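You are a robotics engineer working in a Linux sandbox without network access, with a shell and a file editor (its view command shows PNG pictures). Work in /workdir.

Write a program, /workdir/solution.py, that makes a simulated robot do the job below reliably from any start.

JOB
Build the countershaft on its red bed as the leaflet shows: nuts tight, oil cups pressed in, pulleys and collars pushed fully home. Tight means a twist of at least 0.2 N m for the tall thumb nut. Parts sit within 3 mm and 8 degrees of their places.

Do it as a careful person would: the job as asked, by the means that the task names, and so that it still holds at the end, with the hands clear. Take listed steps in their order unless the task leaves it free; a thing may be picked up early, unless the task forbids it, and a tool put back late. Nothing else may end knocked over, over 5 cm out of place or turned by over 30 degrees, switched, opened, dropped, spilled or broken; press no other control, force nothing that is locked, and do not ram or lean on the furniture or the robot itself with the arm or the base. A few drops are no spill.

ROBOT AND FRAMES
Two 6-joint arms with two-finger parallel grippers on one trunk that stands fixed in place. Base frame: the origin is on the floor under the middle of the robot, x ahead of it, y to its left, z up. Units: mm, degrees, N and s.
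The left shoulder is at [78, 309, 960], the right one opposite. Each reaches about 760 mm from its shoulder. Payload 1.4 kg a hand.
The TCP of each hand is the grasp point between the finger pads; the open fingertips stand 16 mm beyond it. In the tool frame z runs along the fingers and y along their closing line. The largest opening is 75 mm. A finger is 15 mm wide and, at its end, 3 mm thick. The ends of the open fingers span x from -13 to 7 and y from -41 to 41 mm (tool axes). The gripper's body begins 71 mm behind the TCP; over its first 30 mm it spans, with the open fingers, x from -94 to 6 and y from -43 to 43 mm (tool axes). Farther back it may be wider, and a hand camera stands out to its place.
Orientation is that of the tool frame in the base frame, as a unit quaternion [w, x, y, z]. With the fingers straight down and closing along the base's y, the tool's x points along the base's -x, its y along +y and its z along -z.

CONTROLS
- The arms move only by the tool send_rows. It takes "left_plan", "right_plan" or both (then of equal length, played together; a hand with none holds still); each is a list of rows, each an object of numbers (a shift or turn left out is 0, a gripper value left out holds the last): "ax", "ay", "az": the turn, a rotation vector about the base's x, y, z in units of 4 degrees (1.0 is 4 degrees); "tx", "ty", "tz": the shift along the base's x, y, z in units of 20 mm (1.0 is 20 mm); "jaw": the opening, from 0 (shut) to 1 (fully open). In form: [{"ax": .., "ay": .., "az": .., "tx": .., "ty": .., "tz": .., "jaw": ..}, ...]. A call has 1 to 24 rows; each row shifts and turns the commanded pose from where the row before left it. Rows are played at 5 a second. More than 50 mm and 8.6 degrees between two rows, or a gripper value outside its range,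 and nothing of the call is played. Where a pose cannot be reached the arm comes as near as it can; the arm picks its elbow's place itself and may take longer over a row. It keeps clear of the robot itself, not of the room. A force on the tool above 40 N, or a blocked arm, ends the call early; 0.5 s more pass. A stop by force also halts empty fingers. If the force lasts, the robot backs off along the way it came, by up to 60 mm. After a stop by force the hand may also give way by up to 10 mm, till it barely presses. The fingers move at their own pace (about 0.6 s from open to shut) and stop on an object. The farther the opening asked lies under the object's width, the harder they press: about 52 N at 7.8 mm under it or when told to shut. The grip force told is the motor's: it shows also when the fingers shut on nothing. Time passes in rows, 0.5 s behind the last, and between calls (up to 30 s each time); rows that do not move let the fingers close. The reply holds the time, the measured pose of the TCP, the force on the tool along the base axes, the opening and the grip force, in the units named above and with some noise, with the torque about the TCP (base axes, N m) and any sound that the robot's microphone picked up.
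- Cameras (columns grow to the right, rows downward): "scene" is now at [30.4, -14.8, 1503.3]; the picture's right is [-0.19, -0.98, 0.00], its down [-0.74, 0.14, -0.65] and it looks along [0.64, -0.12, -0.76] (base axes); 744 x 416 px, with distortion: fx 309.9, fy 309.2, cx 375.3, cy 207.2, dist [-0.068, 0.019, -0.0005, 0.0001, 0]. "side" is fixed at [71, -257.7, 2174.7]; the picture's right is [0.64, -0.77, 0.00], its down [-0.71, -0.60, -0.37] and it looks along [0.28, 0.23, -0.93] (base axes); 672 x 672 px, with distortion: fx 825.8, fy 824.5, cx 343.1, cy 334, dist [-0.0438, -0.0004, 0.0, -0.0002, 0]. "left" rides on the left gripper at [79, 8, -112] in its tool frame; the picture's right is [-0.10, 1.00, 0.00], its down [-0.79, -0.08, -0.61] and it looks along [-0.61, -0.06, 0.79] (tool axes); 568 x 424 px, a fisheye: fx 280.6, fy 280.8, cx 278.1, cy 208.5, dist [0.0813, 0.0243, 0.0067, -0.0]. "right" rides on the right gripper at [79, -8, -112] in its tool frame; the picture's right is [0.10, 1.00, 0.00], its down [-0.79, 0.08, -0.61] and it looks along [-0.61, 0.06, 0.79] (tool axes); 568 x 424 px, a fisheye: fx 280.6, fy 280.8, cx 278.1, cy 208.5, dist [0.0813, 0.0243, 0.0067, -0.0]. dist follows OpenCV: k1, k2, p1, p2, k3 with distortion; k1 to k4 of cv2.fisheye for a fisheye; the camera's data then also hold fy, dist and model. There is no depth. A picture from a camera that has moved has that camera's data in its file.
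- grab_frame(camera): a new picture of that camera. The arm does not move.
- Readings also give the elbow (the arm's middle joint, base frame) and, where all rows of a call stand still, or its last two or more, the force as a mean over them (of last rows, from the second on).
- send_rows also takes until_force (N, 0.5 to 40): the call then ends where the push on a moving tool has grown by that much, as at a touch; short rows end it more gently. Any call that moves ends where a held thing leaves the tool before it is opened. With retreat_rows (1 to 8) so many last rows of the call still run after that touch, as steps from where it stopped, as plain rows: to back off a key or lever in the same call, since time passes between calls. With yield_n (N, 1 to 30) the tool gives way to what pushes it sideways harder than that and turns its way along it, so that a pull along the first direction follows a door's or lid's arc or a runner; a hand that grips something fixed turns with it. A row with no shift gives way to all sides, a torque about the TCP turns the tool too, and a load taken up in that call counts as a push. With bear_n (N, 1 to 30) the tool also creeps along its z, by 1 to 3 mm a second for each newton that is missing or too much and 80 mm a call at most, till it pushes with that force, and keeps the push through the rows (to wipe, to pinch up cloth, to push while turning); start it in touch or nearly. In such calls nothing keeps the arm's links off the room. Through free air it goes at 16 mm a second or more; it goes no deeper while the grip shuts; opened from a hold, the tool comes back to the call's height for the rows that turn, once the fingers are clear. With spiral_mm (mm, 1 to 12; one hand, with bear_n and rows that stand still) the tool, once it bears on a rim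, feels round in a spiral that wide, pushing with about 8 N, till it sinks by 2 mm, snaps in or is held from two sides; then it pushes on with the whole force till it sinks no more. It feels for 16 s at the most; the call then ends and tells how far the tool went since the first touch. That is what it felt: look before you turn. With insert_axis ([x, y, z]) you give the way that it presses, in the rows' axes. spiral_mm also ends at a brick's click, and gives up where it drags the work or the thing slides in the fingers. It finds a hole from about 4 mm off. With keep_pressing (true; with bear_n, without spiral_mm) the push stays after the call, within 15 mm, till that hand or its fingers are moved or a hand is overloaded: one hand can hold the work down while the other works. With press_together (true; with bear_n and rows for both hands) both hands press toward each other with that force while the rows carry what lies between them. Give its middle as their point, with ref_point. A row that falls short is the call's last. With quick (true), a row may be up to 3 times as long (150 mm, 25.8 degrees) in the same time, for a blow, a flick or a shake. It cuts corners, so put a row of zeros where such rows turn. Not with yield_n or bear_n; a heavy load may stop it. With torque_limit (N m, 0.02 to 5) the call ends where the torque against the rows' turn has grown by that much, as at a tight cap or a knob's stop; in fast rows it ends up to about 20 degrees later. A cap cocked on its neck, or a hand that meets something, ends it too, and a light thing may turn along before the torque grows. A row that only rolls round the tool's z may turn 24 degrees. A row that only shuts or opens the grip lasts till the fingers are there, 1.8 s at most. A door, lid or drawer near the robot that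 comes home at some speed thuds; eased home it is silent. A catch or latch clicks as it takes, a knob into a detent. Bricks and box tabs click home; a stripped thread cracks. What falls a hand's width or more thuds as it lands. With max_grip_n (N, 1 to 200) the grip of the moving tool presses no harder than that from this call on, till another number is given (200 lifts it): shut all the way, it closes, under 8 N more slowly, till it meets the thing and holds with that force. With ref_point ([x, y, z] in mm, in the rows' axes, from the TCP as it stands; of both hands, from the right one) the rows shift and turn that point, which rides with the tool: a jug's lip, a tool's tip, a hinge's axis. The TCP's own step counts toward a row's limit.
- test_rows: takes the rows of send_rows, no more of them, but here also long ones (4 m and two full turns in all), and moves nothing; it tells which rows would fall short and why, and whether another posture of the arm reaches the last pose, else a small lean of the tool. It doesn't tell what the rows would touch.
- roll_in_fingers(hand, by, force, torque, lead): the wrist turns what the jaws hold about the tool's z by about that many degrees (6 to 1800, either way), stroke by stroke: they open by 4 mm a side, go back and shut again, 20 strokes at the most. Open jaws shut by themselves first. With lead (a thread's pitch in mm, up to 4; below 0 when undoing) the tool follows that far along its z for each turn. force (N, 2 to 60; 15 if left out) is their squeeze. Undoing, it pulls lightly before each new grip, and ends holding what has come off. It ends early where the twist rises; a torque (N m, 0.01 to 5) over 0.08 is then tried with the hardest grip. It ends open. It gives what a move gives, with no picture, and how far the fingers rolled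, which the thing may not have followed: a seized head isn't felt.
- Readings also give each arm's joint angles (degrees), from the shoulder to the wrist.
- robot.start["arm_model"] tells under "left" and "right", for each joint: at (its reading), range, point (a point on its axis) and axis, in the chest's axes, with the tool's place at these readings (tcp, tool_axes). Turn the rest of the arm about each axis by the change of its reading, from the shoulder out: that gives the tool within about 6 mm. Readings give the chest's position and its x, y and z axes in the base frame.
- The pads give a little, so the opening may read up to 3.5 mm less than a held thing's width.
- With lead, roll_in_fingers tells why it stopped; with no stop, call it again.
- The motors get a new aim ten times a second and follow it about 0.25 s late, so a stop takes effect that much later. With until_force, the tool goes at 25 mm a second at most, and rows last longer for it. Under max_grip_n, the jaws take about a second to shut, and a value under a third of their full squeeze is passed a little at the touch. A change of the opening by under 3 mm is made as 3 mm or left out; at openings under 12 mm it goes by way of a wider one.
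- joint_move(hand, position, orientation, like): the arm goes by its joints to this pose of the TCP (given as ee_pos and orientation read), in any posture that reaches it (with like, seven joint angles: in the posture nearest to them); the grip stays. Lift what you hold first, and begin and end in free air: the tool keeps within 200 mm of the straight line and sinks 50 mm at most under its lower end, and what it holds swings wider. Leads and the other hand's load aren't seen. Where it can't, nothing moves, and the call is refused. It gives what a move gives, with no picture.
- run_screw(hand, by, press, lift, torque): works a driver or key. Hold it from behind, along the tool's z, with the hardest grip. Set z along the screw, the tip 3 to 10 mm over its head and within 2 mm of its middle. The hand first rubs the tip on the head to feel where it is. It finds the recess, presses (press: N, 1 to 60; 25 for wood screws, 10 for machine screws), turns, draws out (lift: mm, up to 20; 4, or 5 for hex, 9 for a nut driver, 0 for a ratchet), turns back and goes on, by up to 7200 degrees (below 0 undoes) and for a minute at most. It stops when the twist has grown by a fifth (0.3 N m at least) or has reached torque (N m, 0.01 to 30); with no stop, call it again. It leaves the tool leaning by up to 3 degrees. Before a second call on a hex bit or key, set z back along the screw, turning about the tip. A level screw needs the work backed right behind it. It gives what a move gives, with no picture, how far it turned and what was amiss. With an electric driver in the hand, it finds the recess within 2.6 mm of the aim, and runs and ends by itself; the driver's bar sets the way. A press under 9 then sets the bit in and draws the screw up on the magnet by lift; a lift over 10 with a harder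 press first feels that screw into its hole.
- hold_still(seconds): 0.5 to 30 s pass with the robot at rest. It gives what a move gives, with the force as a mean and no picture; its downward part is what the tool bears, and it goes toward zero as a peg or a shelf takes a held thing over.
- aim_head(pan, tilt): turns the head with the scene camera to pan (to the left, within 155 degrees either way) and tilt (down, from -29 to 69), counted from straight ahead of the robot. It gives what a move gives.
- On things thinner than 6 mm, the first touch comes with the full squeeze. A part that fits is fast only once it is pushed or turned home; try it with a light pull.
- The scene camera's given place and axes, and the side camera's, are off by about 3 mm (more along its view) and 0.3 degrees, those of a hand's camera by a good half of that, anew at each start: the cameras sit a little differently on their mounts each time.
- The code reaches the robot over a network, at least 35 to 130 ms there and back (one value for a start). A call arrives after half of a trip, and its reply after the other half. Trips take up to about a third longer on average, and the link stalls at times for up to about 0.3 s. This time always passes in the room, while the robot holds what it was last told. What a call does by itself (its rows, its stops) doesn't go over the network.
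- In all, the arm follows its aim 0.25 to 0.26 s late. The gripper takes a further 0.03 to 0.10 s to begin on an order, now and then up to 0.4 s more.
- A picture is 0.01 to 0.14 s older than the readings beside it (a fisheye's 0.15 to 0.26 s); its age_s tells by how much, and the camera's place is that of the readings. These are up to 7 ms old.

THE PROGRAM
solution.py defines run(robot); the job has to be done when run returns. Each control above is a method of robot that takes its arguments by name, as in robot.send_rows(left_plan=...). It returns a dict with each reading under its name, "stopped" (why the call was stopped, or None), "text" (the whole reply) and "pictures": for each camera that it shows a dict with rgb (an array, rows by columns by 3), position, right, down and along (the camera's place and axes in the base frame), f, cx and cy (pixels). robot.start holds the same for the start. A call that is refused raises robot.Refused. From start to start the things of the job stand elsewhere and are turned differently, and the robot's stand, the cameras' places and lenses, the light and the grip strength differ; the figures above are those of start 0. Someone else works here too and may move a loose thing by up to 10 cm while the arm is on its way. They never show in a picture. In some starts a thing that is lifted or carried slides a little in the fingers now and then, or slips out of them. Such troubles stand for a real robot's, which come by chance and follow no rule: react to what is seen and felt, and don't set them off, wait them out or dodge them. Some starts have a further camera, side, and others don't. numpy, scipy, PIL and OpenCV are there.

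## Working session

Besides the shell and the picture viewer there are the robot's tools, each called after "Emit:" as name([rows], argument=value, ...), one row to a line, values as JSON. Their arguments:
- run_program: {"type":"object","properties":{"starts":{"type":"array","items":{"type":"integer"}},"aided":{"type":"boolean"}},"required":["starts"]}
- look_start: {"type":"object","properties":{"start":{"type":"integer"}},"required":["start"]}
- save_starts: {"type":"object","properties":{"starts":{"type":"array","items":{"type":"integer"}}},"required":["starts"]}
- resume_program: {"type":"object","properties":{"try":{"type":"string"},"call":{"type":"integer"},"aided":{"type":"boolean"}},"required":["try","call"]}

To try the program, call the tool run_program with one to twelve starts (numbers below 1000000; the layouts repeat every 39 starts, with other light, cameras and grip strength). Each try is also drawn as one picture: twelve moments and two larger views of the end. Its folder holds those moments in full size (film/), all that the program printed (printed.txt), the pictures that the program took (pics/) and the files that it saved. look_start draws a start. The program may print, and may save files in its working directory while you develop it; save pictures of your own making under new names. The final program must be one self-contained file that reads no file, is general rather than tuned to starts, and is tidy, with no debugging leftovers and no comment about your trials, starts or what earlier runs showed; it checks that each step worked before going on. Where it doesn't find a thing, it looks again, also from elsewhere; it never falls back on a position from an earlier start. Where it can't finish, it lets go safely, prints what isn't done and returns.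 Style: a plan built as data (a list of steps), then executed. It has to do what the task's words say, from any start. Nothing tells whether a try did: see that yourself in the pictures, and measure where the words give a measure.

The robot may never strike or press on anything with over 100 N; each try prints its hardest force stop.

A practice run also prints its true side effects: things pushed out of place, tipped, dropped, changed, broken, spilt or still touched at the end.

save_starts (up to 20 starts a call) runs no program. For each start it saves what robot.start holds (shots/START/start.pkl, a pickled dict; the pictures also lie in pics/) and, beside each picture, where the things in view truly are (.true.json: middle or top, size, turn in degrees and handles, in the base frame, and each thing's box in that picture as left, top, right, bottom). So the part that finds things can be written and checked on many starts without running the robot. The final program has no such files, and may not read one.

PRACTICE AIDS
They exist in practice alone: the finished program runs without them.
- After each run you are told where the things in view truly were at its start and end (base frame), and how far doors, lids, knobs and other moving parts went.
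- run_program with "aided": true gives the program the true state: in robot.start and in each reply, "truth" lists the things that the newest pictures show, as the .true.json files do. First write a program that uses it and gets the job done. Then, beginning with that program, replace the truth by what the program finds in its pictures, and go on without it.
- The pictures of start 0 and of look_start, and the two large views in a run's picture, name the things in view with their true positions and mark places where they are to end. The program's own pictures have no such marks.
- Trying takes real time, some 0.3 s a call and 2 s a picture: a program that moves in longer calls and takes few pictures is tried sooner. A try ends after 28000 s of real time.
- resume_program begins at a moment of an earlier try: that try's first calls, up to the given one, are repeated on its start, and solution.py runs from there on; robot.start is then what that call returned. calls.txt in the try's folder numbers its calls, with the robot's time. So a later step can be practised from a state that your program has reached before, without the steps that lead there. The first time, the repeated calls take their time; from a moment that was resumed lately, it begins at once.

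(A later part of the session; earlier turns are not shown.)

```bash
cd /workdir; ls; wc -l src/*.py; cat mk.sh; cat src/a_math.py
```

```text
__pycache__
ba.py
ba0.pkl
ba1.pkl
ba2.pkl
ba2.py
beds.npy
crop.py
dev.py
explib.py
fing.py
geo.py
hold
kin.py
lib.py
mk.sh
models.py
mont.py
off.py
pics
plancheck.py
r9.npy
rr.sh
runs
shots
solution.py
src
src_v1
src_v2
start0
t.py
t2.py
t3.py
t4.py
t5.py
v
vw.py
x1.py
x10.py
x2.py
x3.py
x4.py
x5.py
x6.py
x7.py
x8.py
x9.py
xc.py
  183 src/a_math.py
  189 src/b_shapes.py
  260 src/c_vision.py
  228 src/d_arm.py
   79 src/e_kinds.py
  192 src/f_world.py
  113 src/g_routes.py
  263 src/h_moves.py
  230 src/i_steps.py
  114 src/j_plan.py
 1851 total
#!/bin/bash
cd /workdir; cat src/[a-x]_*.py dev.py xc.py $1 > solution.py; python3 -m py_compile solution.py
"""Builds the countershaft on its bed.

Lengths are in mm, angles in degrees, forces in N. A pose is a 4 x 4 matrix. In the frame of the
bed and of every part, y runs along the shaft and z points up.
"""
import collections
import copy
import functools
import itertools

import cv2
import numpy as np
from scipy import ndimage
from scipy.spatial.transform import Rotation

SIDES = {'left': 1, 'right': -1}
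UP = np.array([0., 0, 1])
NEVER = -np.inf


class Trouble(Exception):
    """A step did not come out as it should."""


# ---------------------------------------------------------------- poses

def pose(place=(0, 0, 0), axes=None):
    T = np.eye(4)
    T[:3, 3] = place
    if axes is not None:
        T[:3, :3] = axes
    return T


def shift(x=0., y=0., z=0.):
    return pose((x, y, z))


def turn(x=0., y=0., z=0.):
    return pose(axes=cv2.Rodrigues(np.radians([x, y, z]).astype(float))[0])


def twist(six):
    return shift(*six[:3]) @ turn(*six[3:])


def untwist(T):
    return np.r_[T[:3, 3], Rotation.from_matrix(T[:3, :3]).as_rotvec(degrees=True)]


def inv(T):
    return pose(-T[:3, :3].T @ T[:3, 3], T[:3, :3].T)


def rigid(T):
    """A pose without the shear that rounding leaves in it."""
    U, _, V = np.linalg.svd(T[:3, :3])
    return pose(T[:3, 3], U @ V)


def apply(T, points):
    return np.asarray(points, float) @ T[..., :3, :3].swapaxes(-1, -2) + (T[:, None, :3, 3] if T.ndim > 2 else T[:3, 3])


def gap(A, B):
    """The shift and turn from pose A to pose B, along the base's axes."""
    return np.r_[B[:3, 3] - A[:3, 3], untwist(B @ inv(A))[3:]]


def moved(T, six):
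    return pose(T[:3, 3] + six[:3], turn(*six[3:])[:3, :3] @ T[:3, :3])


def heading(T):
    return np.degrees(np.arctan2(-T[0, 1], T[1, 1]))


def aim(tilt, yaw=0., roll=0.):
    """Tool axes: the fingers lean by tilt from straight down toward the direction yaw."""
    return turn(z=yaw) @ turn(y=180 - tilt) @ turn(z=roll)


def norm(v):
    return np.linalg.norm(v, axis=-1)


def unit(v):
    return v / (norm(v)[..., None] + 1e-12)


def grid(*values):
    """Every combination of the values, one to a row."""
    return np.stack(np.meshgrid(*values, indexing='ij'), -1).reshape(-1, len(values)).astype(float)


def angle_between(A, B):
    return np.degrees(np.arccos(np.clip(((A * B)[..., :3, :3].sum((-1, -2)) - 1) / 2, -1, 1)))


class Chain:
    """The joints of one arm."""
    JOINTS = [0, 1, 3, 4, 5, 6]

    def __init__(self, start, hand):
        model = start['arm_model'][hand]
        chest = rigid(pose(start['chest position'], np.transpose(start['chest axes'])))
        self.rest, self.limits, axes, points = (
            np.array(model[key], float)[self.JOINTS] for key in ('at', 'range', 'axis', 'point'))
        self.axes = unit(axes @ chest[:3, :3].T)
        self.points = apply(chest, points)
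        self.tool = chest @ rigid(pose(model['tcp'], np.transpose(model['tool_axes'])))

    def bent(self, flaws):
        """This chain with its joints' zeros, its base's place and turn, and its tool's place off by flaws."""
        other, base = copy.copy(self), shift(*self.points[0]) @ twist(flaws[6:12]) @ shift(*-self.points[0])
        other.rest, other.tool = self.rest - flaws[:6], base @ self.tool @ shift(*flaws[12:])
        other.axes, other.points = self.axes @ base[:3, :3].T, apply(base, self.points)
        return other

    def rates(self, q):
        """The tool's shift and turn for a unit of each flaw."""
        T, J = self.forward(q)
        base = np.eye(6)
        base[:3, 3:] = np.radians(np.cross(np.eye(3), T[:3, 3] - self.points[0])).T
        return np.hstack([J, base, np.eye(6, 3) @ T[:3, :3]])

    def forward(self, q):
        """The tool's pose, and its shift and turn for a degree of each joint."""
        T, axes, points = np.eye(4), np.empty((6, 3)), np.empty((6, 3))
        for k in range(6):
            axes[k], points[k] = T[:3, :3] @ self.axes[k], apply(T, self.points[k])
            R = cv2.Rodrigues(self.axes[k] * np.radians(q[k] - self.rest[k]))[0]
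            T = T @ pose(self.points[k] - R @ self.points[k], R)
        T = T @ self.tool
        return T, np.vstack([np.radians(np.cross(axes, T[:3, 3] - points)).T, axes.T])

    def at(self, q):
        return self.forward(q)[0]

    def angles(self, goals):
        """Joint angles for an array of poses, to about a degree. Out of reach, the elbow's is 0."""
        mirror = np.where([1, 0, 0, 0, 1, 1], -np.sign(self.axes[0, 2]), 1)
        down, side, _, _, fore, roll = self.axes * mirror[:, None]
        base = inv(pose(self.points[0], np.c_[np.cross(down, side), side, -down]))
        wrist = self.points[5] + roll * ((self.points[4] - self.points[5]) @ roll)
        shoulder, *links = np.diff(apply(base, [*self.points[:4], wrist]) @ [1, 0, 1j])
        before, after = np.c_[fore, side, np.cross(fore, side)], np.c_[fore, np.cross(roll, fore), roll]
        change = base @ goals.reshape(-1, 4, 4) @ inv(self.tool)
        x, y, z = (change @ [*wrist, 1]).T[:3]
        yaw = np.arctan2(y, x)
        R = (base[:3, :3] @ before).T @ Rotation.from_euler('z', -yaw[:, None]).as_matrix() @ change[:, :3, :3] @ after
        pitch, swing = np.arctan2(R[:, 0, 2], R[:, 2, 2]), np.arcsin(side @ roll) - np.arcsin(R[:, 1, 2].clip(-1, 1))
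        span = np.hypot(x, y) + 1j * z - links[2] * np.exp(-1j * pitch) - shoulder
        upper, lower, far = abs(links[0]), abs(links[1]), np.abs(span)
        arm = upper * span / far * np.exp(1j * np.arccos(((upper ** 2 + far ** 2 - lower ** 2) / (2 * upper * far)).clip(-1, 1)))
        first, second = np.angle(links[0] / arm), np.angle(links[1] / (span - arm))
        turns = [-yaw, first, second - first, pitch - second, swing, np.arctan2(R[:, 1, 0], R[:, 1, 1])]
        q = self.rest + mirror * np.degrees(turns).T
        middle = self.limits.mean(1)
        return ((q - middle + 180) % 360 - 180 + middle).reshape(*goals.shape[:-2], 6)

    def solve(self, goal, q=None):
        """Exact joint angles for a pose, or None."""
        q = self.angles(goal) if q is None else np.array(q, float)
        for _ in range(40):
            T, J = self.forward(q)
            miss = gap(T, goal)
            if np.abs(miss).max() < .005:
                return q
            step = np.linalg.solve(J.T @ J + .002 * np.eye(6), J.T @ miss)
            q += step * min(1, 20 / np.abs(step).max())
            q[2] = max(q[2], 2)
        return None

    def room(self, q):
        """How far the nearest joint is from its end."""
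        return np.minimum(q - self.limits[:, 0], self.limits[:, 1] - q).min(-1)

    def ease(self, goals):
        """How well poses are reached: 0 if with room to spare, less if barely, NEVER if not."""
        q = self.angles(goals)
        spare = np.minimum(self.room(q) - 14, (q[..., 2] - 50) * .4)
        return np.where(spare > -10, np.minimum(spare, 0) / 3, NEVER)
```

```bash
cd /workdir; cat src/b_shapes.py src/c_vision.py
```

```text
# ---------------------------------------------------------------- shapes of the parts

def arc(r, start, end, count, centre=(0, 0)):
    a = np.radians(np.linspace(start, end, count))
    return np.c_[r * np.cos(a), r * np.sin(a)] + centre


def circle(r, centre=(0, 0)):
    return arc(r * 1.0015, 0, 360, 41, centre)[:-1]


class Slab:
    """An outline with holes, drawn out along y or z. Shading counts by `matt` for its edges."""

    def __init__(self, axis, low, high, outline, holes=(), top=None, rims=(True, True), matt=1.):
        self.order = [0, 1, 2] if axis == 'z' else [0, 2, 1]
        self.low, self.high, self.rims, self.matt = low, high, rims, matt
        self.loops, corners, inner = [], [], []
        for k, lower in enumerate([outline, *holes]):
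            lower = np.asarray(lower, float)
            upper = lower if top is None or k else top
            after = np.roll(lower, -1, 0)
            if ((lower[:, 0] * after[:, 1] - lower[:, 1] * after[:, 0]).sum() > 0) != (k == 0):
                lower, upper = lower[::-1], upper[::-1]
            self.loops.append(lower)
            corners.append(np.c_[np.vstack([lower, upper]), np.repeat([low, high], len(lower))][:, self.order])
            mid = (lower + upper) / 2 if high - low > 2.5 else min(lower, upper, key=lambda a: np.ptp(a[:, 0]))
            out = unit(np.roll(mid, -1, 0) - mid)[:, ::-1] * [1, -1]
            both = out + np.roll(out, 1, 0)
            inner.append(mid - .15 * both / np.maximum((both * out).sum(1), .3)[:, None])
        self.corners = np.vstack(corners)
        self.starts = np.vstack(inner)
        self.sides = np.vstack([np.roll(loop, -1, 0) - loop for loop in inner])
        self.box = np.r_[self.starts.min(0), low + .12], np.r_[self.starts.max(0), high - .12]

    def faces(self, T):
        """The corners of those outer faces that are not upright at the pose T."""
        lower, upper = apply(T, self.corners[:2 * len(self.loops[0])]).reshape(2, -1, 3)
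        lean = abs(T[2, self.order.index(2)])
        sides = np.stack([lower, upper, np.roll(upper, -1, 0), np.roll(lower, -1, 0)], 1)
        return [lower, upper] * int(lean > .2) + list(sides) * int(lean < .98)

    def hides(self, eye, points):
        eye = eye[self.order]
        rays = points[:, self.order] - eye
        rays[np.abs(rays) < 1e-9] = 1e-9
        a, b = (self.box[0] - eye) / rays, (self.box[1] - eye) / rays
        enter, leave = np.maximum(np.minimum(a, b), 0), np.minimum(np.maximum(a, b), 1)
        hidden = enter.max(1) < leave.min(1)
        if hidden.any():
            ray, w, side = rays[hidden], self.starts - eye[:2], self.sides
            cross = ray[:, :1] * side[:, 1] - ray[:, 1:2] * side[:, 0] + 1e-12
            t = (w[:, 0] * side[:, 1] - w[:, 1] * side[:, 0]) / cross
            u = (w[:, 0] * ray[:, 1:2] - w[:, 1] * ray[:, :1]) / cross
            hit = (u >= 0) & (u < 1) & (t > enter[hidden, 2:])
            hidden[hidden] = (hit & (t < leave[hidden, 2:])).any(1) | (hit.sum(1) % 2 == 1)
        return hidden


class Shape:
    """A solid made of slabs, with the edges that a camera would see."""

    def __init__(self, slabs):
        self.slabs = slabs
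        self.corners = np.vstack([s.corners for s in slabs])
        self.matt = np.concatenate([np.full(len(s.corners), s.matt) for s in slabs])
        sharp, smooth, first = [], [], 0
        for slab in slabs:
            for k, loop in enumerate(slab.loops):
                n = len(loop)
                here = first + np.arange(n)
                after, before = np.roll(here, -1), np.roll(here, 1)
                along = unit(np.roll(loop, -1, 0) - loop)
                soft = (along * np.roll(along, 1, 0)).sum(1) > .95
                for end, level in enumerate((slab.low, slab.high)):
                    goes_on = k and any(len(s.loops) > 1 and (s.high, s.low)[end] == level for s in slabs)
                    if slab.rims[end] and not goes_on:
                        sharp += zip(here + end * n, after + end * n)
                sharp += zip(here[~soft], here[~soft] + n)
                if k == 0:
                    smooth += zip(here[soft], here[soft] + n, before[soft], after[soft])
                first += 2 * n
        once = {tuple(np.round((self.corners[a] + self.corners[b]) * 10)): (a, b) for a, b in sharp}
        self.sharp = np.array(list(once.values()))
        self.smooth = np.array(smooth, int).reshape(-1, 4)
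        self.centre = (self.corners.min(0) + self.corners.max(0)) / 2
        self.radius = norm(self.corners - self.centre).max()

    def edges(self, eye):
        a, b, before, after = (self.corners[self.smooth[:, k]] for k in range(4))
        across = np.cross(b - a, eye - a)
        grazed = ((before - a) * across).sum(1) * ((after - a) * across).sum(1) > 0
        return np.vstack([self.sharp, self.smooth[grazed, :2]])

    def hides(self, eye, points):
        rays = points - eye
        t = np.clip(rays @ (self.centre - eye) / (rays * rays).sum(1), 0, 1)
        near = norm(eye + t[:, None] * rays - self.centre) < self.radius
        if near.any():
            near[near] = np.any([slab.hides(eye, points[near]) for slab in self.slabs], 0)
        return near

    def field(self):
        """The corner of a grid of 1 mm round the solid, and the distance to the solid in each cell."""
        low = np.floor(self.corners.min(0)) - 16
        empty = np.ones(np.ptp(self.corners, axis=0).astype(int) + 34, bool)
        for slab in self.slabs:
            cells, corner = empty.transpose(slab.order), low[slab.order]
            cut = np.zeros(cells.shape[1::-1], np.uint8)
            cv2.fillPoly(cut, [np.round(loop - corner[:2]).astype(np.int32) for loop in slab.loops], 1)
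            cells[cut.T > 0, round(slab.low - corner[2]):round(slab.high - corner[2]) + 1] = False
        return low, ndimage.distance_transform_edt(empty).astype(np.float32)

    def distance(self, points):
        low, cells = self.field
        index = np.clip(points - low + .5, 0, np.array(cells.shape) - 1).astype(int)
        return cells[index[..., 0], index[..., 1], index[..., 2]]


def block(x0, x1, y0, y1, top):
    return Slab('z', 0, top, [(x0, y0), (x1, y0), (x1, y1), (x0, y1)])


def lathe(axis, profile, bore=None, centre=(0, 0), **looks):
    holes = [circle(bore, centre)] if bore else []
    return [Slab(axis, h0, h1, circle(r0, centre), holes, circle(r1, centre), **looks)
            for (h0, r0), (h1, r1) in zip(profile, profile[1:]) if h1 > h0]


def wheel(half_profile, bore=None, **looks):
    return lathe('y', [(-h, r) for h, r in half_profile[::-1]] + half_profile, bore, **looks)


BENCH = 740.
PEDESTAL, AXIS, STUD, STUD_TOP = 55., 66., 30., 92.
EAR, CAP_TOP, NUT_TOP, CUP_TOP = 12., 26., 29.1, 31.
SHOULDER, SHAFT_END = 73.4, 124.


def bed_slabs():
    side = np.vstack([[(-45.9, 15.5), (45.9, 15.5), (41.25, 65.9)], arc(14.2, 0, -180, 17, (0, 65.9)), [(-41.25, 65.9)]])
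    slabs = [block(-54.4, 54.4, -84.7, 84.7, 15.5)]
    for y in (-PEDESTAL, PEDESTAL):
        slabs.append(Slab('y', y - 13.95, y + 13.95, side))
        for x in (-STUD, STUD):
            slabs += lathe('z', [(AXIS, 3.7), (91.2, 3.7)], centre=(x, y), rims=(True, False), matt=.12)
            slabs += lathe('z', [(91.2, 3), (91.9, 3)], centre=(x, y), rims=(False, True))
    return slabs


def cap_slabs():
    right = [(41, 0), (41, EAR), (20.5, EAR), (13.25, 25.9)]
    side = np.vstack([right, [(-x, z) for x, z in right[::-1]], arc(14.4, 180, 0, 17)])
    holes = [(-STUD, EAR, 4.4), (STUD, EAR, 4.4), (0, 25.9, 3.15)]
    return [Slab('y', -13.95, 13.95, side)] + [
        Slab('z', z - .01, z, circle(r, (x, 0)), rims=(False, True)) for x, z, r in holes]


def shell_slabs():
    def half(outer, inner):
        return np.vstack([arc(outer, 0, -180, 19), arc(inner, -180, 0, 19)])
    return [Slab('y', -17.4, -14.55, half(17.5, 10.2), rims=(True, False)),
            Slab('y', -14.55, 14.55, half(13.9, 10.2), rims=(False, False), matt=.5),
            Slab('y', 14.55, 17.4, half(17.5, 10.2), rims=(False, True))] + [
        Slab('y', y - .005, y + .005, half(17.5, 13.9), rims=(True, False)) for y in (-14.55, 14.55)]


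SHAPES = {kind: Shape(slabs) for kind, slabs in {
    'bed': bed_slabs(),
    'cap': cap_slabs(),
    'shell': shell_slabs(),
    'shaft': wheel([(36.35, 12), (36.35, 9.85), (73.3, 9.85), (73.3, 7.85), (123, 7.85)], matt=.15),
    'nut': lathe('z', [(0, 7.2), (17.1, 7.2), (17.1, 12.3), (NUT_TOP, 12.3)], 4.3),
    'oil cup': lathe('z', [(0, 3), (10, 3), (10, 5.5), (13.2, 5.5), (13.2, 7.9), (28, 7.9), (28, 8.45), (30.6, 8.45)], matt=.3),
    'spacer': wheel([(4.7, 12.95)], 8.1),
    'collar': wheel([(6, 15.2)], 8.2),
    'vee pulley': wheel([(3.15, 19.25), (6.45, 28.75), (9.75, 28.75)], 8.3),
    'flanged pulley': wheel([(12.2, 21.7), (12.2, 26.65), (14.7, 26.65)], 10),
    'blocks': [block(6 * a, 14 * a, -10, 10, 11) for a in (-1, 1)],
    'peg': lathe('z', [(0, 3.5), (8, 3.5)]),
    'socket': lathe('z', [(0, 8), (8, 8)]),
    'chocks': [block(-15, 15, -9, 9, 4)],
    'tray': [block(-139.65, 139.65, -104.55, 104.55, 11.5)],
    'rest': [block(-29.6, 29.6, -99.55, 99.55, 11.4)] + [
        block(4.6 * a, 15.8 * a, 50.3 * b, 62.9 * b, 26.6) for a in (-1, 1) for b in (-1, 1)],
}.items()}


# ---------------------------------------------------------------- fitting shapes to pictures

MATERIALS = {  # against the bench's top, in logarithms: red over green, green over blue, brightness; their spreads
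    'green': ((.03, -.02, .03), (.07, .06, .35)),
    'wood': ((.39, .08, .05), (.05, .05, .35)),
    'red': ((.95, -.03, -.35), (.18, .08, .45)),
    'bronze': ((.62, .37, -.04), (.1, .13, .4)),
    'brass': ((.5, .64, -.2), (.09, .18, .35)),
    'black': ((.28, -.13, -.8), (.07, .08, .35)),
    'steel': ((.26, -.1, .15), (.06, .08, .35)),
}


class Thing:
    """Something with a shape and a pose. `match` tells how well its edges agreed when it was refined."""

    def __init__(self, kind, T, slack=0, holder=None):
        self.kind, self.shape, self.T, self.holder = kind, SHAPES[kind], T, holder
        self.match, self.snapped = 0., False
        self.loosen(slack)

    def loosen(self, slack, frame=None):
        """Lets fits shift and turn the thing by about so much, along the axes of a frame or of the base."""
        self.T, self.slack = rigid(self.T), np.zeros(6) + slack
        self.pivot = rigid(inv(self.T) @ (pose(self.middle) if frame is None else frame))

    def after(self, change):
        """A copy that is shifted and turned along those axes."""
        other = copy.copy(self)
        other.T = self.T @ self.pivot @ twist(change) @ inv(self.pivot)
        return other

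    @property
    def middle(self):
        return apply(self.T, self.shape.centre)


class Picture:
    GAMMA = 2.2

    def __init__(self, shot):
        self.rgb = shot['rgb'].astype(np.float32)
        self.T = rigid(pose(shot['position'], np.c_[shot['right'], shot['down'], shot['along']]))
        self.focal = np.array([shot['f'], shot.get('fy', shot['f'])])
        self.middle = np.array([shot['cx'], shot['cy']])
        self.dist = np.r_[shot.get('dist', []), np.zeros(5)][:5]
        self.fisheye = shot.get('model') == 'fisheye'
        self.light = cv2.GaussianBlur(128 * (self.rgb / 128) ** self.GAMMA, (0, 0), .6)
        self.free = np.zeros(self.rgb.shape[:2], bool)
        self.free[4:-4, 4:-4] = True
        self.maps, self.match = {}, 0.

    def project(self, points):
        k = self.dist
        if self.fisheye:
            r = norm(points[:, :2]) + 1e-9
            angle = np.minimum(np.arctan2(r, points[:, 2]), 1.4)
            flat = points[:, :2] * (angle * np.polyval([k[3], k[2], k[1], k[0], 1], angle ** 2) / r)[:, None]
        else:
            x, y = (points[:, :2] / np.maximum(points[:, 2:], 1)).T
            q = np.minimum(x * x + y * y, 3)
            gain = np.polyval([k[4], k[1], k[0], 1], q)
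            flat = np.c_[x * gain + 2 * k[2] * x * y + k[3] * (q + 2 * x * x),
                         y * gain + 2 * k[3] * x * y + k[2] * (q + 2 * y * y)]
        return flat * self.focal + self.middle

    def cells(self, pixels):
        """Rows and columns of the nearest pixels."""
        return tuple(np.clip(pixels[..., k] + .5, 0, self.free.shape[1 - k] - 1).astype(int) for k in (1, 0))

    def spots(self, points):
        return self.cells(self.project(apply(inv(self.T), points)))

    def solid(self, thing):
        return thing.shape, inv(self.T) @ thing.T

    def cover(self, clouds):
        """Marks the pixels within the hull of each cloud of points."""
        marks = np.zeros(self.free.shape, np.uint8)
        for points in clouds:
            if points[:, 2].min() > 5:
                cv2.fillConvexPoly(marks, cv2.convexHull(np.round(self.project(points)).astype(np.int32)), 1)
        return marks > 0

    def silhouette(self, things):
        return self.cover([apply(M, slab.corners) for shape, M in map(self.solid, things) for slab in shape.slabs])

    def bench(self):
        """Marks the pixels that have the work area behind them."""
        tiles = grid(range(370, 790, 35), range(-470, 560, 35), [BENCH])[:, None] + grid((0, 35), (0, 35), [0])
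        return self.cover(apply(inv(self.T), tiles))

    def without(self, marks):
        other = copy.copy(self)
        other.free = self.free & ~marks
        return other

    def stuff(self, material):
        """For each pixel, how likely it shows a material."""
        if material not in self.maps:
            looks = np.log(cv2.GaussianBlur(self.rgb, (0, 0), .8) + 8) @ [[1, 0, 1 / 3], [-1, 1, 1 / 3], [0, -1, 1 / 3]]
            top = self.spots(grid(range(400, 800, 6), range(-450, 500, 6), [BENCH]))
            top = looks[top][self.free[top]]
            looks -= np.median(top[top[:, 0] <= np.percentile(top[:, 0], 20)], 0)
            odds = {name: (1 + (((looks - mean) / spread) ** 2).sum(2) / 6) ** -4.5 / np.prod(spread)
                    for name, (mean, spread) in MATERIALS.items()}
            total = sum(odds.values()) + 1
            self.maps.update({name: (o / total).astype(np.float32) for name, o in odds.items()})
        return self.maps[material]

    def edges(self, blur):
        """For eight directions, how clearly the colour steps that way."""
        if blur not in self.maps:
            gx, gy = (cv2.Sobel(self.light, cv2.CV_32F, k, 1 - k) / 8 for k in (1, 0))
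            maps = np.array([((gx * np.cos(a) + gy * np.sin(a)) ** 2).sum(2) for a in np.arange(8) * np.pi / 8], np.float32)
            self.maps[blur] = np.array([cv2.GaussianBlur(m, (0, 0), blur) for m in (maps - maps.mean(0)) / (maps.mean(0) + 30)])
        return self.maps[blur]

    def across(self, points, tangents):
        """Pixels of edge points, the edge's normal there, and pixels for a mm of shift."""
        pixels = self.project(points)
        rate = np.stack([self.project(points + .01 * e) - pixels for e in np.eye(3)], 2) / .01
        return pixels, unit(np.einsum('nij,nj->ni', rate, tangents))[:, ::-1] * [-1, 1], rate

    def scan(self, points, tangents, frame, changes, blur):
        """How well edge points lie on the picture's edges after each small shift and turn of a frame they ride on."""
        pixels, normals, rate = self.across(points, tangents)
        way = np.round(np.arctan2(normals[:, 1], normals[:, 0]) * 8 / np.pi).astype(int) % 8
        rates, scores = leverage(points, rate, frame).astype(np.float32), []
        for part in np.array_split(changes, 1 + len(changes) // 1000):
            cells = self.cells(pixels + np.tensordot(part.astype(np.float32), rates, (1, 2)))
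            scores.append((self.edges(blur)[(way, *cells)] * self.free[cells]).sum(1))
        return np.concatenate(scores) / (len(points) + 10)

    def steps(self, pixels, normals, reach, matt):
        """The strongest steps of colour along each normal: their offsets and strengths."""
        offsets = np.arange(-np.ceil(reach) - 1, np.ceil(reach) + 1.01, .5)
        line = pixels[:, None] + offsets[:, None] * normals[:, None]
        profile = sum(cv2.remap(self.light, (line + s * normals[:, None, ::-1] * [-1, 1]).astype(np.float32), None,
                                cv2.INTER_LINEAR, borderMode=cv2.BORDER_REPLICATE) for s in (-1.2, 0, 1.2)) / 3
        slope, level = profile[:, 2:] - profile[:, :-2], norm(profile).mean(1)[:, None] + 10
        step = np.hypot(norm(np.cross(slope, profile[:, 1:-1])) * 2 / level, norm(slope) * matt[:, None])
        step *= (200 / level) ** (1 - 1 / self.GAMMA)
        a, b, c = step[:, :-2], step[:, 1:-1], step[:, 2:]
        peak = np.where((b > a) & (b >= c), b, 0) ** 2
        at = offsets[2:-2] + .25 * np.clip((a - c) / np.minimum(a - 2 * b + c, -1e-6), -1, 1)
        best = np.argsort(-peak, 1)[:, :4]
        return np.take_along_axis(at, best, 1), np.take_along_axis(peak / (peak + 64), best, 1)

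    def outline(self, shape, M, blockers=(), spacing=3.):
        """Points, tangents and mattness on the visible edges of a shape whose pose in the camera is M."""
        edges, corners = shape.edges(inv(M)[:3, 3]), apply(M, shape.corners)
        ends = self.project(corners)[edges]
        lengths = norm(ends[:, 1] - ends[:, 0]) * (corners[edges, 2].max(1) > 5) + 1e-9
        total = np.cumsum(lengths)
        at = np.arange(spacing / 2, total[-1], spacing)
        k = np.searchsorted(total, at)
        a, b = edges[k].T
        tangents = corners[b] - corners[a]
        points = corners[b] - tangents * ((total[k] - at) / lengths[k])[:, None]
        matt = np.where(np.abs(a - b) > 1, shape.matt[a], np.maximum(shape.matt[a], .5))
        clear = self.free[self.cells(self.project(points))] & (points[:, 2] > 10)
        for other, N in [(shape, M), *blockers]:
            if clear.any():
                clear[clear] = ~other.hides(inv(N)[:3, 3], apply(inv(N), points[clear]))
        return points[clear], unit(tangents[clear]), matt[clear]


def leverage(points, rate, frame):
    """Pixels for each shift and turn of a frame that the points ride on."""
    arms = (points - frame[:3, 3])[:, None]
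    return np.concatenate([rate @ frame[:3, :3], np.radians(np.cross(arms, rate)) @ frame[:3, :3]], 2)


def snap(rates, offsets, strengths, width, stiffness, drift):
    """The change that draws samples onto nearby steps of colour, against a prior, and how each matches."""
    change = np.zeros(rates.shape[1])
    for _ in range(6):
        miss = offsets - (rates @ change)[:, None]
        pull = strengths * np.exp(-.5 * (miss / width) ** 2)
        weight = pull.sum(1) + .15
        normal = (rates.T * (1 - .15 / weight)) @ rates + np.diag(stiffness)
        change += np.linalg.solve(normal, rates.T @ ((pull * miss).sum(1) / weight) - stiffness * (change + drift))
    return change, pull.max(1)


def fit(picture, things, blockers, slack, widths=(3, 2, 1.3, .9, .7)):
    """Moves the camera and the things, each within its slack, till the edges agree; tells how well they do."""
    stiffness = 1 / np.maximum(np.concatenate([slack] + [t.slack for t in things]), 1e-3) ** 2
    drift = np.zeros(len(stiffness))
    for stage, width in enumerate(widths):
        solids = [picture.solid(t) for t in things]
        if stage % 2 == 0:
            drawn = solids
            outlines = [picture.outline(*s, [*solids[:k], *solids[k + 1:], *blockers]) for k, s in enumerate(solids)]
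            owner = np.repeat(np.arange(len(things)), [len(o[0]) for o in outlines])
            if not len(owner):
                return 0.
        points = np.vstack([apply(M @ inv(N), o[0]) for (_, M), (_, N), o in zip(solids, drawn, outlines)])
        pixels, normals, rate = picture.across(points, np.vstack([o[1] for o in outlines]))
        rate, rates = normals[:, None] @ rate, np.zeros((len(owner), len(things) + 1, 6))
        rates[:, 0] = -leverage(points, rate, np.eye(4))[:, 0]
        for k, thing in enumerate(things):
            rates[owner == k, k + 1] = leverage(points[owner == k], rate[owner == k], solids[k][1] @ thing.pivot)[:, 0]
        steps = picture.steps(pixels, normals, 2.5 * width, np.concatenate([o[2] for o in outlines]))
        change, match = snap(rates.reshape(len(owner), -1), *steps, width, stiffness, drift)
        drift += change
        picture.T = picture.T @ twist(change[:6])
        for k, thing in enumerate(things):
            thing.T = thing.after(change[6 * k + 6:6 * k + 12]).T
    return match.sum() / (len(match) + 5)


def refine(thing, views, widths=(2, 1.3, .9, .7)):
    """A copy of a thing, moved within its slack till its edges agree with pictures, each with what blocks it there."""
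    thing, drift = copy.copy(thing), np.zeros(6)
    for width in widths:
        samples = []
        for picture, blockers in views:
            shape, M = picture.solid(thing)
            points, tangents, matt = picture.outline(shape, M, blockers)
            if len(points):
                pixels, normals, rate = picture.across(points, tangents)
                samples.append((leverage(points, normals[:, None] @ rate, M @ thing.pivot)[:, 0],
                                *picture.steps(pixels, normals, 2.5 * width, matt)))
        if not samples:
            thing.match = 0.
            break
        change, match = snap(*map(np.concatenate, zip(*samples)), width, 1 / np.maximum(thing.slack, 1e-3) ** 2, drift)
        thing, drift = thing.after(change), drift + change
        thing.match = match.sum() / (len(match) + 5)
    return thing


def seek(picture, guesses, changes, blockers, count=3, blur=1.3):
    """Tries each guess after each of the changes, and gives the best few, refined, the best first."""
    tries = []
    for guess in guesses:
        shape, M = picture.solid(guess)
        scores = picture.scan(*picture.outline(shape, M, blockers, 4)[:2], M @ guess.pivot, changes, blur)
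        tries.append((scores.max(), guess.after(changes[scores.argmax()])))
    best = [refine(thing, [(picture, blockers)]) for _, thing in sorted(tries, key=lambda t: -t[0])[:count]]
    return sorted(best, key=lambda t: -t.match)


def register(picture, things):
    """Brings a camera pose that is far off near enough for fitting."""
    points, tangents, _ = map(np.concatenate, zip(*(picture.outline(*picture.solid(t), spacing=8) for t in things)))
    frozen, start, results = [Thing(t.kind, t.T) for t in things], picture.T, []
    changes = grid([0], [0], (-12, 0, 12), np.arange(-9, 9.1, .5), np.arange(-9, 9.1, .5), (-6, -3, 0, 3, 6))
    scores = picture.scan(points, tangents, np.eye(4), changes, 2)
    for _ in range(3):
        best = changes[scores.argmax()]
        scores[norm((changes - best)[:, 3:5]) < 1.6] = -1
        picture.T = start @ inv(twist(best))
        results.append((fit(picture, frozen, [], (15, 15, 15, 4, 4, 4), (5, 4, 3, 2)), picture.T))
    picture.T = max(results, key=lambda r: r[0])[1]
```

```bash
cd /workdir; cat src/d_arm.py src/e_kinds.py
```

```text
# ---------------------------------------------------------------- one arm

OPEN, TIP, PAD = 75., 16., 11.
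ROW = np.repeat([20., 4.], 3)
FINGER = np.array([  # along the tool's z: front edge, thickness, back edge
    (15.5, 6.5, 2.6, -6.5), (4, 6.5, 4.7, -17.1), (-3, 6.6, 5.8, -21.7), (-12, 6.7, 7.5, -27.4),
    (-25, 7, 12.6, -35.4), (-40, 7, 18.8, -41), (-55, 8, 25, -50), (-70, 8, 28, -55)])


def finger_edges(opening):
    """Points and tangents on the outlines of both fingers, in the tool frame."""
    z, front, thickness, back = FINGER[:6].T
    at, lines = np.linspace(0, 5, 50), []
    for side in (-1, 1):
        for nodes in ((front, side * (opening / 2 + thickness), z), (back, side * opening / 2 + 0 * z, z)):
            lines.append(np.stack([np.interp(at, range(6), n) for n in nodes], 1))
        lines.append(np.array([(6.5, side * (opening / 2 + y), 16) for y in (.6, .7, .8)]))
    return np.vstack(lines), unit(np.vstack([np.gradient(line, axis=0) for line in lines]))


class Arm:
    """A soft arm. Its joints stop short of their orders by friction. `chain` is the arm as it is read and
    ordered, `body` the arm as it truly is, learnt from its camera."""
    STIFFNESS = np.radians([80, 80, 80, 10, 10, 10])
    FRICTION = np.array([.3, 1.1, .7, .5, .42, .42])
    FLEX = np.array([.04, .04, .04, .01, .01, .01])
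    PLAY = np.array([.14, 0, 0, 0, .07, .06])
    FLAWS = np.array([0, 1, 0, 0, 0, 0, 0, 0, 0, 0, -.9, 0, .2, .2, -2.7])
    DOUBT = np.array([.6, .6, .3, 3, 3, 3, 9, 7, 3, .2, .5, .3, .5, .5, 1])
    DRIFT = np.array([.01, .01, .01, .04, .04, .04, .4, .4, .4, 0, 0, 0, 0, 0, 0])

    def __init__(self, robot, hand):
        self.robot, self.hand, self.side = robot, hand, SIDES[hand]
        self.chain = Chain(robot.start, hand)
        self.flaws, self.doubt, self.last_seen = self.FLAWS, np.diag(self.DOUBT ** 2), np.eye(4)
        self.body = self.chain.bent(self.flaws)
        self.snaps, self.trained = 0, False
        self.note(robot.start)
        self.order, self.sent = self.q, self.chain.at(self.q)
        self.lag = np.array([-self.FRICTION, self.FRICTION])
        self.held, self.grip, self.width, self.source, self.load = None, None, 0., None, 0.
        self.find_mount(Picture(robot.start['pictures'][hand]))

    def note(self, reply):
        w, x, y, z = reply[self.hand + '_orientation']
        read = pose(reply[self.hand + '_ee_pos'], Rotation.from_quat([x, y, z, w]).as_matrix())
        q = np.array(reply[self.hand + '_joint angles'])[Chain.JOINTS]
        T, J = self.chain.forward(q)
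        trust = np.repeat([.16, .5], 3)
        self.q = q + np.linalg.solve((J.T * trust) @ J + np.eye(6), J.T @ (trust * gap(T, read)))
        self.opening = reply[self.hand + '_gripper_width']
        self.reply = reply
        self.snaps += reply.get('text', '').count('snap')

    def find_mount(self, picture):
        """Places the camera on the hand by the outlines of the open fingers."""
        M = inv(picture.T) @ self.chain.at(self.q)
        points, tangents = finger_edges(self.opening)
        tangents = tangents @ M[:3, :3].T
        changes = grid(np.arange(-7, 7.1, .5), np.arange(-7, 7.1, .5), (-4, 0, 4), [0], [0], [0])
        M = twist(changes[picture.scan(apply(M, points), tangents, np.eye(4), changes, 1.2).argmax()]) @ M
        for width in (2, 1.5, 1, .7):
            pixels, normals, rate = picture.across(apply(M, points), tangents)
            steps = picture.steps(pixels, normals, 2.5 * width, np.ones(len(points)))
            M = shift(*snap((normals[:, None] @ rate)[:, 0], *steps, width, np.full(3, .2), 0)[0]) @ M
        self.mount = inv(M)

    def view(self):
        """A new picture of the hand's camera: with the fingers ruled out, and with only the gripper's body."""
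        picture = Picture(self.robot.grab_frame(camera=self.hand)['pictures'][self.hand])
        picture.T, picture.free[277:] = self.tool @ self.mount, False
        z, front, thickness, back = FINGER.T
        sections = [np.array([np.c_[x, side * (self.opening / 2 + t), z] for x in (front, back) for t in (0 * z, thickness)])
                    for side in (-1, 1)]
        fingers = picture.cover([apply(inv(self.mount), s[:, k:k + 2].reshape(-1, 3)) for s in sections for k in range(len(z) - 1)])
        return picture.without(ndimage.maximum_filter(fingers, 7)), picture

    @property
    def pads(self):
        """A frame between the pads, with y along their closing line and x level."""
        tool = self.tool
        level = unit(np.cross(tool[:3, 1], UP))
        return pose(apply(tool, (0, 0, PAD)), np.c_[level, tool[:3, 1], np.cross(level, tool[:3, 1])])

    @property
    def carried(self):
        """The pose of the held thing."""
        return self.tool @ self.grip

    @property
    def emptied(self):
        return self.opening < self.width - 4

    @property
    def pull(self):
        """For each joint, which way its motor draws it, from -1 to 1."""
        return np.clip((self.order - self.q - self.sag - self.lag.mean(0)) / (.6 * self.FRICTION), -1, 1)

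    @property
    def joints(self):
        """The joints' angles, allowing for their play and give."""
        return self.q - self.PLAY * self.pull - self.FLEX * (self.order - self.q)

    @property
    def tool(self):
        return self.body.at(self.joints)

    @property
    def sag(self):
        return self.strain(self.load * UP)

    @property
    def eased(self):
        """The order under which the arm bears its load, pushes on nothing and stays where it is."""
        return self.q + self.sag + self.lag.mean(0) + np.array([.7, .3, .3, .3, .6, .6]) * self.FRICTION * self.pull

    def learn(self, tool):
        """Corrects the body by a pose of the tool that was seen."""
        way = min(1, .05 + norm(gap(self.last_seen, tool) * np.repeat([1, 3], 3)) / 100)
        doubt, before = self.doubt + way * np.diag(self.DRIFT ** 2), self.flaws
        for _ in range(3):
            rates = self.body.rates(self.joints)
            gain = doubt @ rates.T @ np.linalg.inv(rates @ doubt @ rates.T + np.diag(np.repeat([.03, .01], 3) ** 2))
            self.flaws = before + gain @ (gap(self.tool, tool) + rates @ (self.flaws - before))
            self.body = self.chain.bent(self.flaws)
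        self.doubt, self.last_seen = doubt - gain @ rates @ doubt, tool

    def strain(self, force, point=None, torque=(0, 0, 0)):
        """How far the orders must lead the joints to exert a force at a point."""
        T, J = self.body.forward(self.q)
        moment = np.cross(np.zeros(3) if point is None else point - T[:3, 3], force) / 1000 + torque
        return (np.degrees(J[:3].T @ force) / 1000 + J[3:].T @ moment) / self.STIFFNESS

    def send(self, orders, openings=()):
        """Plays joint orders, one to a row, or more rows where one would be too long."""
        rows = []
        for k, order in enumerate(orders):
            step = gap(self.sent, self.chain.at(order))
            for between in np.linspace(self.order, order, 2 + int(max(norm(step[:3]) / 45, norm(step[3:]) / 8)))[1:]:
                row = np.round(gap(self.sent, self.chain.at(between)) / ROW * 200) / 200
                row *= not np.array_equal(order, self.order)
                self.sent = moved(self.sent, row * ROW)
                rows.append(dict(zip(('tx', 'ty', 'tz', 'ax', 'ay', 'az'), row.tolist())))
                if k < len(openings) and openings[k] is not None:
                    rows[-1]['jaw'] = float(np.clip(openings[k] / OPEN, 0, 1))
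            self.order = np.array(order)
        for k in range(0, len(rows), 24):
            self.note(self.robot.send_rows(**{self.hand + '_plan': rows[k:k + 24]}))
            if self.reply['stopped']:
                why = self.reply['stopped']
                self.jump(self.chain.at(self.q + self.lag.mean(0)))
                raise Trouble(why)
            if self.held and self.emptied:
                raise Trouble(f'the {self.held.kind} has left the fingers')

    def jump(self, T):
        """Goes to a pose in free air by the joints. From then on the order is known exactly."""
        x, y, z, w = Rotation.from_matrix(T[:3, :3]).as_quat()
        self.note(self.robot.joint_move(hand=self.hand, position=T[:3, 3].tolist(), orientation=[w, x, y, z]))
        self.order, self.sent = self.chain.solve(T, self.q), T

    def posture(self, T, near=None):
        """True joint angles for a pose."""
        q = self.body.solve(T, near)
        if q is None or self.chain.room(q) < 1.5:
            raise Trouble(f'the {self.hand} arm cannot reach {np.round(T[:3, 3])}')
        return q

    def trace(self, poses):
        """True joint angles from here through the poses."""
        return list(itertools.accumulate(poses, lambda q, T: self.posture(T, q), initial=self.joints))

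    def line(self, goals, pace):
        """Poses along straight lines through the goals, easing in and out."""
        poses = [self.tool, *goals]
        steps = [gap(a, b) for a, b in zip(poses, poses[1:])]
        marks = np.cumsum([0] + [max(norm(s[:3]), 5 * norm(s[3:]), .01) for s in steps])
        share = np.linspace(0, 1, 3 + int(1.3 * marks[-1] / pace))[1:]
        for at in marks[-1] * (share - .12 * np.sin(2 * np.pi * share)):
            k = min(np.searchsorted(marks, at), len(steps)) - 1
            yield moved(poses[k], steps[k] * (at - marks[k]) / (marks[k + 1] - marks[k]))

    def lead(self, path):
        """Orders for a path of true joint angles, allowing for friction, play and load."""
        orders, side, anchor = [], self.pull, path[0]
        for q in path[1:]:
            stirs = np.abs(q - anchor) > .05
            side, anchor = np.where(stirs, np.sign(q - anchor), side), np.where(stirs, q, anchor)
            lag = self.lag.mean(0) + side * (self.lag[1] - self.lag[0]) / 2
            lag += np.degrees(self.chain.forward(q)[1][2]) * self.load / 1000 / self.STIFFNESS
            orders.append(q + self.PLAY * side + (1 + self.FLEX) * lag)
        return orders

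    def move(self, *goals, pace=35., opening=None, free=True):
        path = self.trace(self.line(goals, pace))
        orders = self.lead(path)
        self.send(orders + orders[-1:], [opening])
        if free and (np.abs(self.order - self.q - self.sag - self.lag.mean(0)) > 2 * self.FRICTION + 1).any():
            raise Trouble(f'something is in the way of the {self.hand} arm')
        travel = path[-1] - path[-4:][0]
        for k in np.nonzero(free & (np.abs(travel) > self.FRICTION) & (travel * (path[-1] - path[-2]) > 0))[0]:
            end, limit = int(travel[k] > 0), self.FRICTION[k]
            change = np.clip(self.order[k] - self.q[k] - self.sag[k] - self.lag[end, k], -limit, limit)
            self.lag[[end, 1 - end], k] += [.25 * change, .05 * change]

    def reach(self, goal, point=(0, 0, 0), across=1., upright=2., tries=6):
        """Comes to a pose, again and again, till a point of the tool frame is near enough."""
        extra = np.zeros(6)
        for _ in range(tries):
            miss = gap(self.tool @ shift(*point), goal @ shift(*point))
            if norm(miss[:2]) < across and abs(miss[2]) < upright and norm(miss[3:]) < 2:
                return True
            start, end = self.trace([goal])
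            order = self.lead([start, end])[0] + extra * np.sign(end - start)
            self.send([order, order])
            stuck = np.abs(self.joints - start) < np.minimum(.3 * np.abs(end - start) - .03, .1)
            extra = np.where(stuck, extra + .15 * self.FRICTION, 0)
        return False

    def jaws(self, opening):
        self.send([self.eased] * 4, [None, None, None, opening])

    def press(self, force, point, shares=(.25, .5, .75, 1, 1, 1), start=None):
        """Pushes with a point of the hand, rising to the force by shares."""
        start, push = self.order if start is None else start, self.strain(force, point)
        self.send([start + share * push for share in shares])


# ---------------------------------------------------------------- how the parts lie and how they are held

# `twins` turn a thing into itself. `kit` lists how it is laid out: its attitude, its height over the ground and
# what holds it there. `rests` list how else it may lie: its attitude, and the turns from there at which it may
# be let go to end up so.
Kind = collections.namedtuple('Kind', 'material twins kit weight holds rests', defaults=(0, (), ()))
Hold = collections.namedtuple('Hold', 'cost width T')
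LEVEL, ROUND = np.eye(4), range(-180, 180, 5)


def about(axis, angles):
    return np.array([turn(**{axis: a}) for a in angles])


def pinch(point, axes, short=0.):
    """The tool's pose with its fingertips so far short of a point."""
    return shift(*point) @ axes @ shift(z=-TIP - short)


def fan(width, point, short, cost=0., tilts=ROUND, yaw=0.):
    """Holds that lean more or less about the closing line."""
    return [Hold(cost, width, pinch(point, aim(t, yaw), short)) for t in tilts]


def stem(material, weight, width, height, holder, lift, lean):
    """A round part that stands upright and is held by its head."""
    rests = [(turn(x=90), about('x', (-30, 0, 30))), (turn(x=lean), []), (turn(x=180), about('x', (-25, 0)))]
    return Kind(material, about('z', range(0, 360, 15)), [(LEVEL, lift, holder)], weight,
                fan(width, (0, 0, height), -5) + fan(width, (0, 0, height), -2.5, 2), rests)


def ring(kind, material, weight, short):
    """A ring that stands on its edge and is held by its faces, or else by its rim."""
    radius, half, _ = SHAPES[kind].corners.max(0)
    holds = fan(2 * half, (0, 0, 0), short, tilts=(0, 5)) if short else []
    for depth, cost in ((7, 0), (5, 1), (2.5, 3)):
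        holds += fan(2 * radius, (0, half - 1.2, 0), -depth, cost + 8 * bool(short), range(0, 181, 10), -90)
    return Kind(material, WHEEL, [(LEVEL, .3, 'chocks')], weight, holds, [(turn(x=90), about('x', (0, 20)))])


HALF_TURN = about('z', (0, 180))
WHEEL = (about('y', range(0, 360, 10))[:, None] @ HALF_TURN).reshape(-1, 4, 4)
KINDS = {
    'bed': Kind('red', HALF_TURN, [(LEVEL, 0, None)]),
    'tray': Kind('wood', HALF_TURN, [(LEVEL, 0, None)]),
    'rest': Kind('wood', HALF_TURN, [(LEVEL, 0, None)]),
    'shell': Kind('bronze', HALF_TURN, [(LEVEL, 4.4, 'blocks'), (turn(y=180), 0, None)], .3,
                  fan(34.8, (0, 0, -13), -.5, tilts=range(-90, 91, 3)) + fan(34.8, (0, 0, 0), 13.2, tilts=range(117, 244, 3))
                  + fan(35, (0, 0, -2), -5, 6, yaw=90),
                  [(LEVEL, about('y', (0, 50, 95))), (turn(y=180), about('y', (0, 35))), (turn(x=90), about('x', (-12, 0, 12)))]),
    'cap': Kind('red', HALF_TURN, [(LEVEL, 0, None)], 1.2,
                fan(28, (0, 0, 0), 19.5, tilts=range(-69, 70, 3)) + fan(28, (0, 0, 19), -4, 4),
                [(LEVEL, [LEVEL]), (turn(x=90), []), (turn(y=180), [])]),
    'shaft': Kind('steel', WHEEL, [(LEVEL, 10.5, None)], 5, fan(24, (0, 0, 0), -8, tilts=range(-45, 46, 15), yaw=90),
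                  [(LEVEL, [])]),
    'nut': stem('black', .4, 24.6, 23, 'peg', 0, 73.4),
    'oil cup': stem('brass', .2, 16.5, 20, 'socket', 2, 80),
    'spacer': ring('spacer', 'brass', .3, None),
    'collar': ring('collar', 'black', .5, 9.8),
    'vee pulley': ring('vee pulley', 'steel', 2.5, 11.5),
    'flanged pulley': ring('flanged pulley', 'steel', 3.2, 11.5),
}


def standing(kind, axes, lift=0.):
    """The pose of a thing in an attitude with its middle over the origin and its lowest point at a height."""
    x, y, _ = apply(axes, SHAPES[kind].centre)
    return shift(-x, -y, lift - apply(axes, SHAPES[kind].corners)[:, 2].min()) @ axes


def headings(kind, axes, step):
    """The turns about the upright that make a thing in an attitude look different."""
    turns = []
    for yaw in about('z', np.arange(-90, 270, step)):
        if all(angle_between(yaw @ axes, other @ axes @ KINDS[kind].twins).min() > 6 for other in turns):
            turns.append(yaw)
    return turns
```

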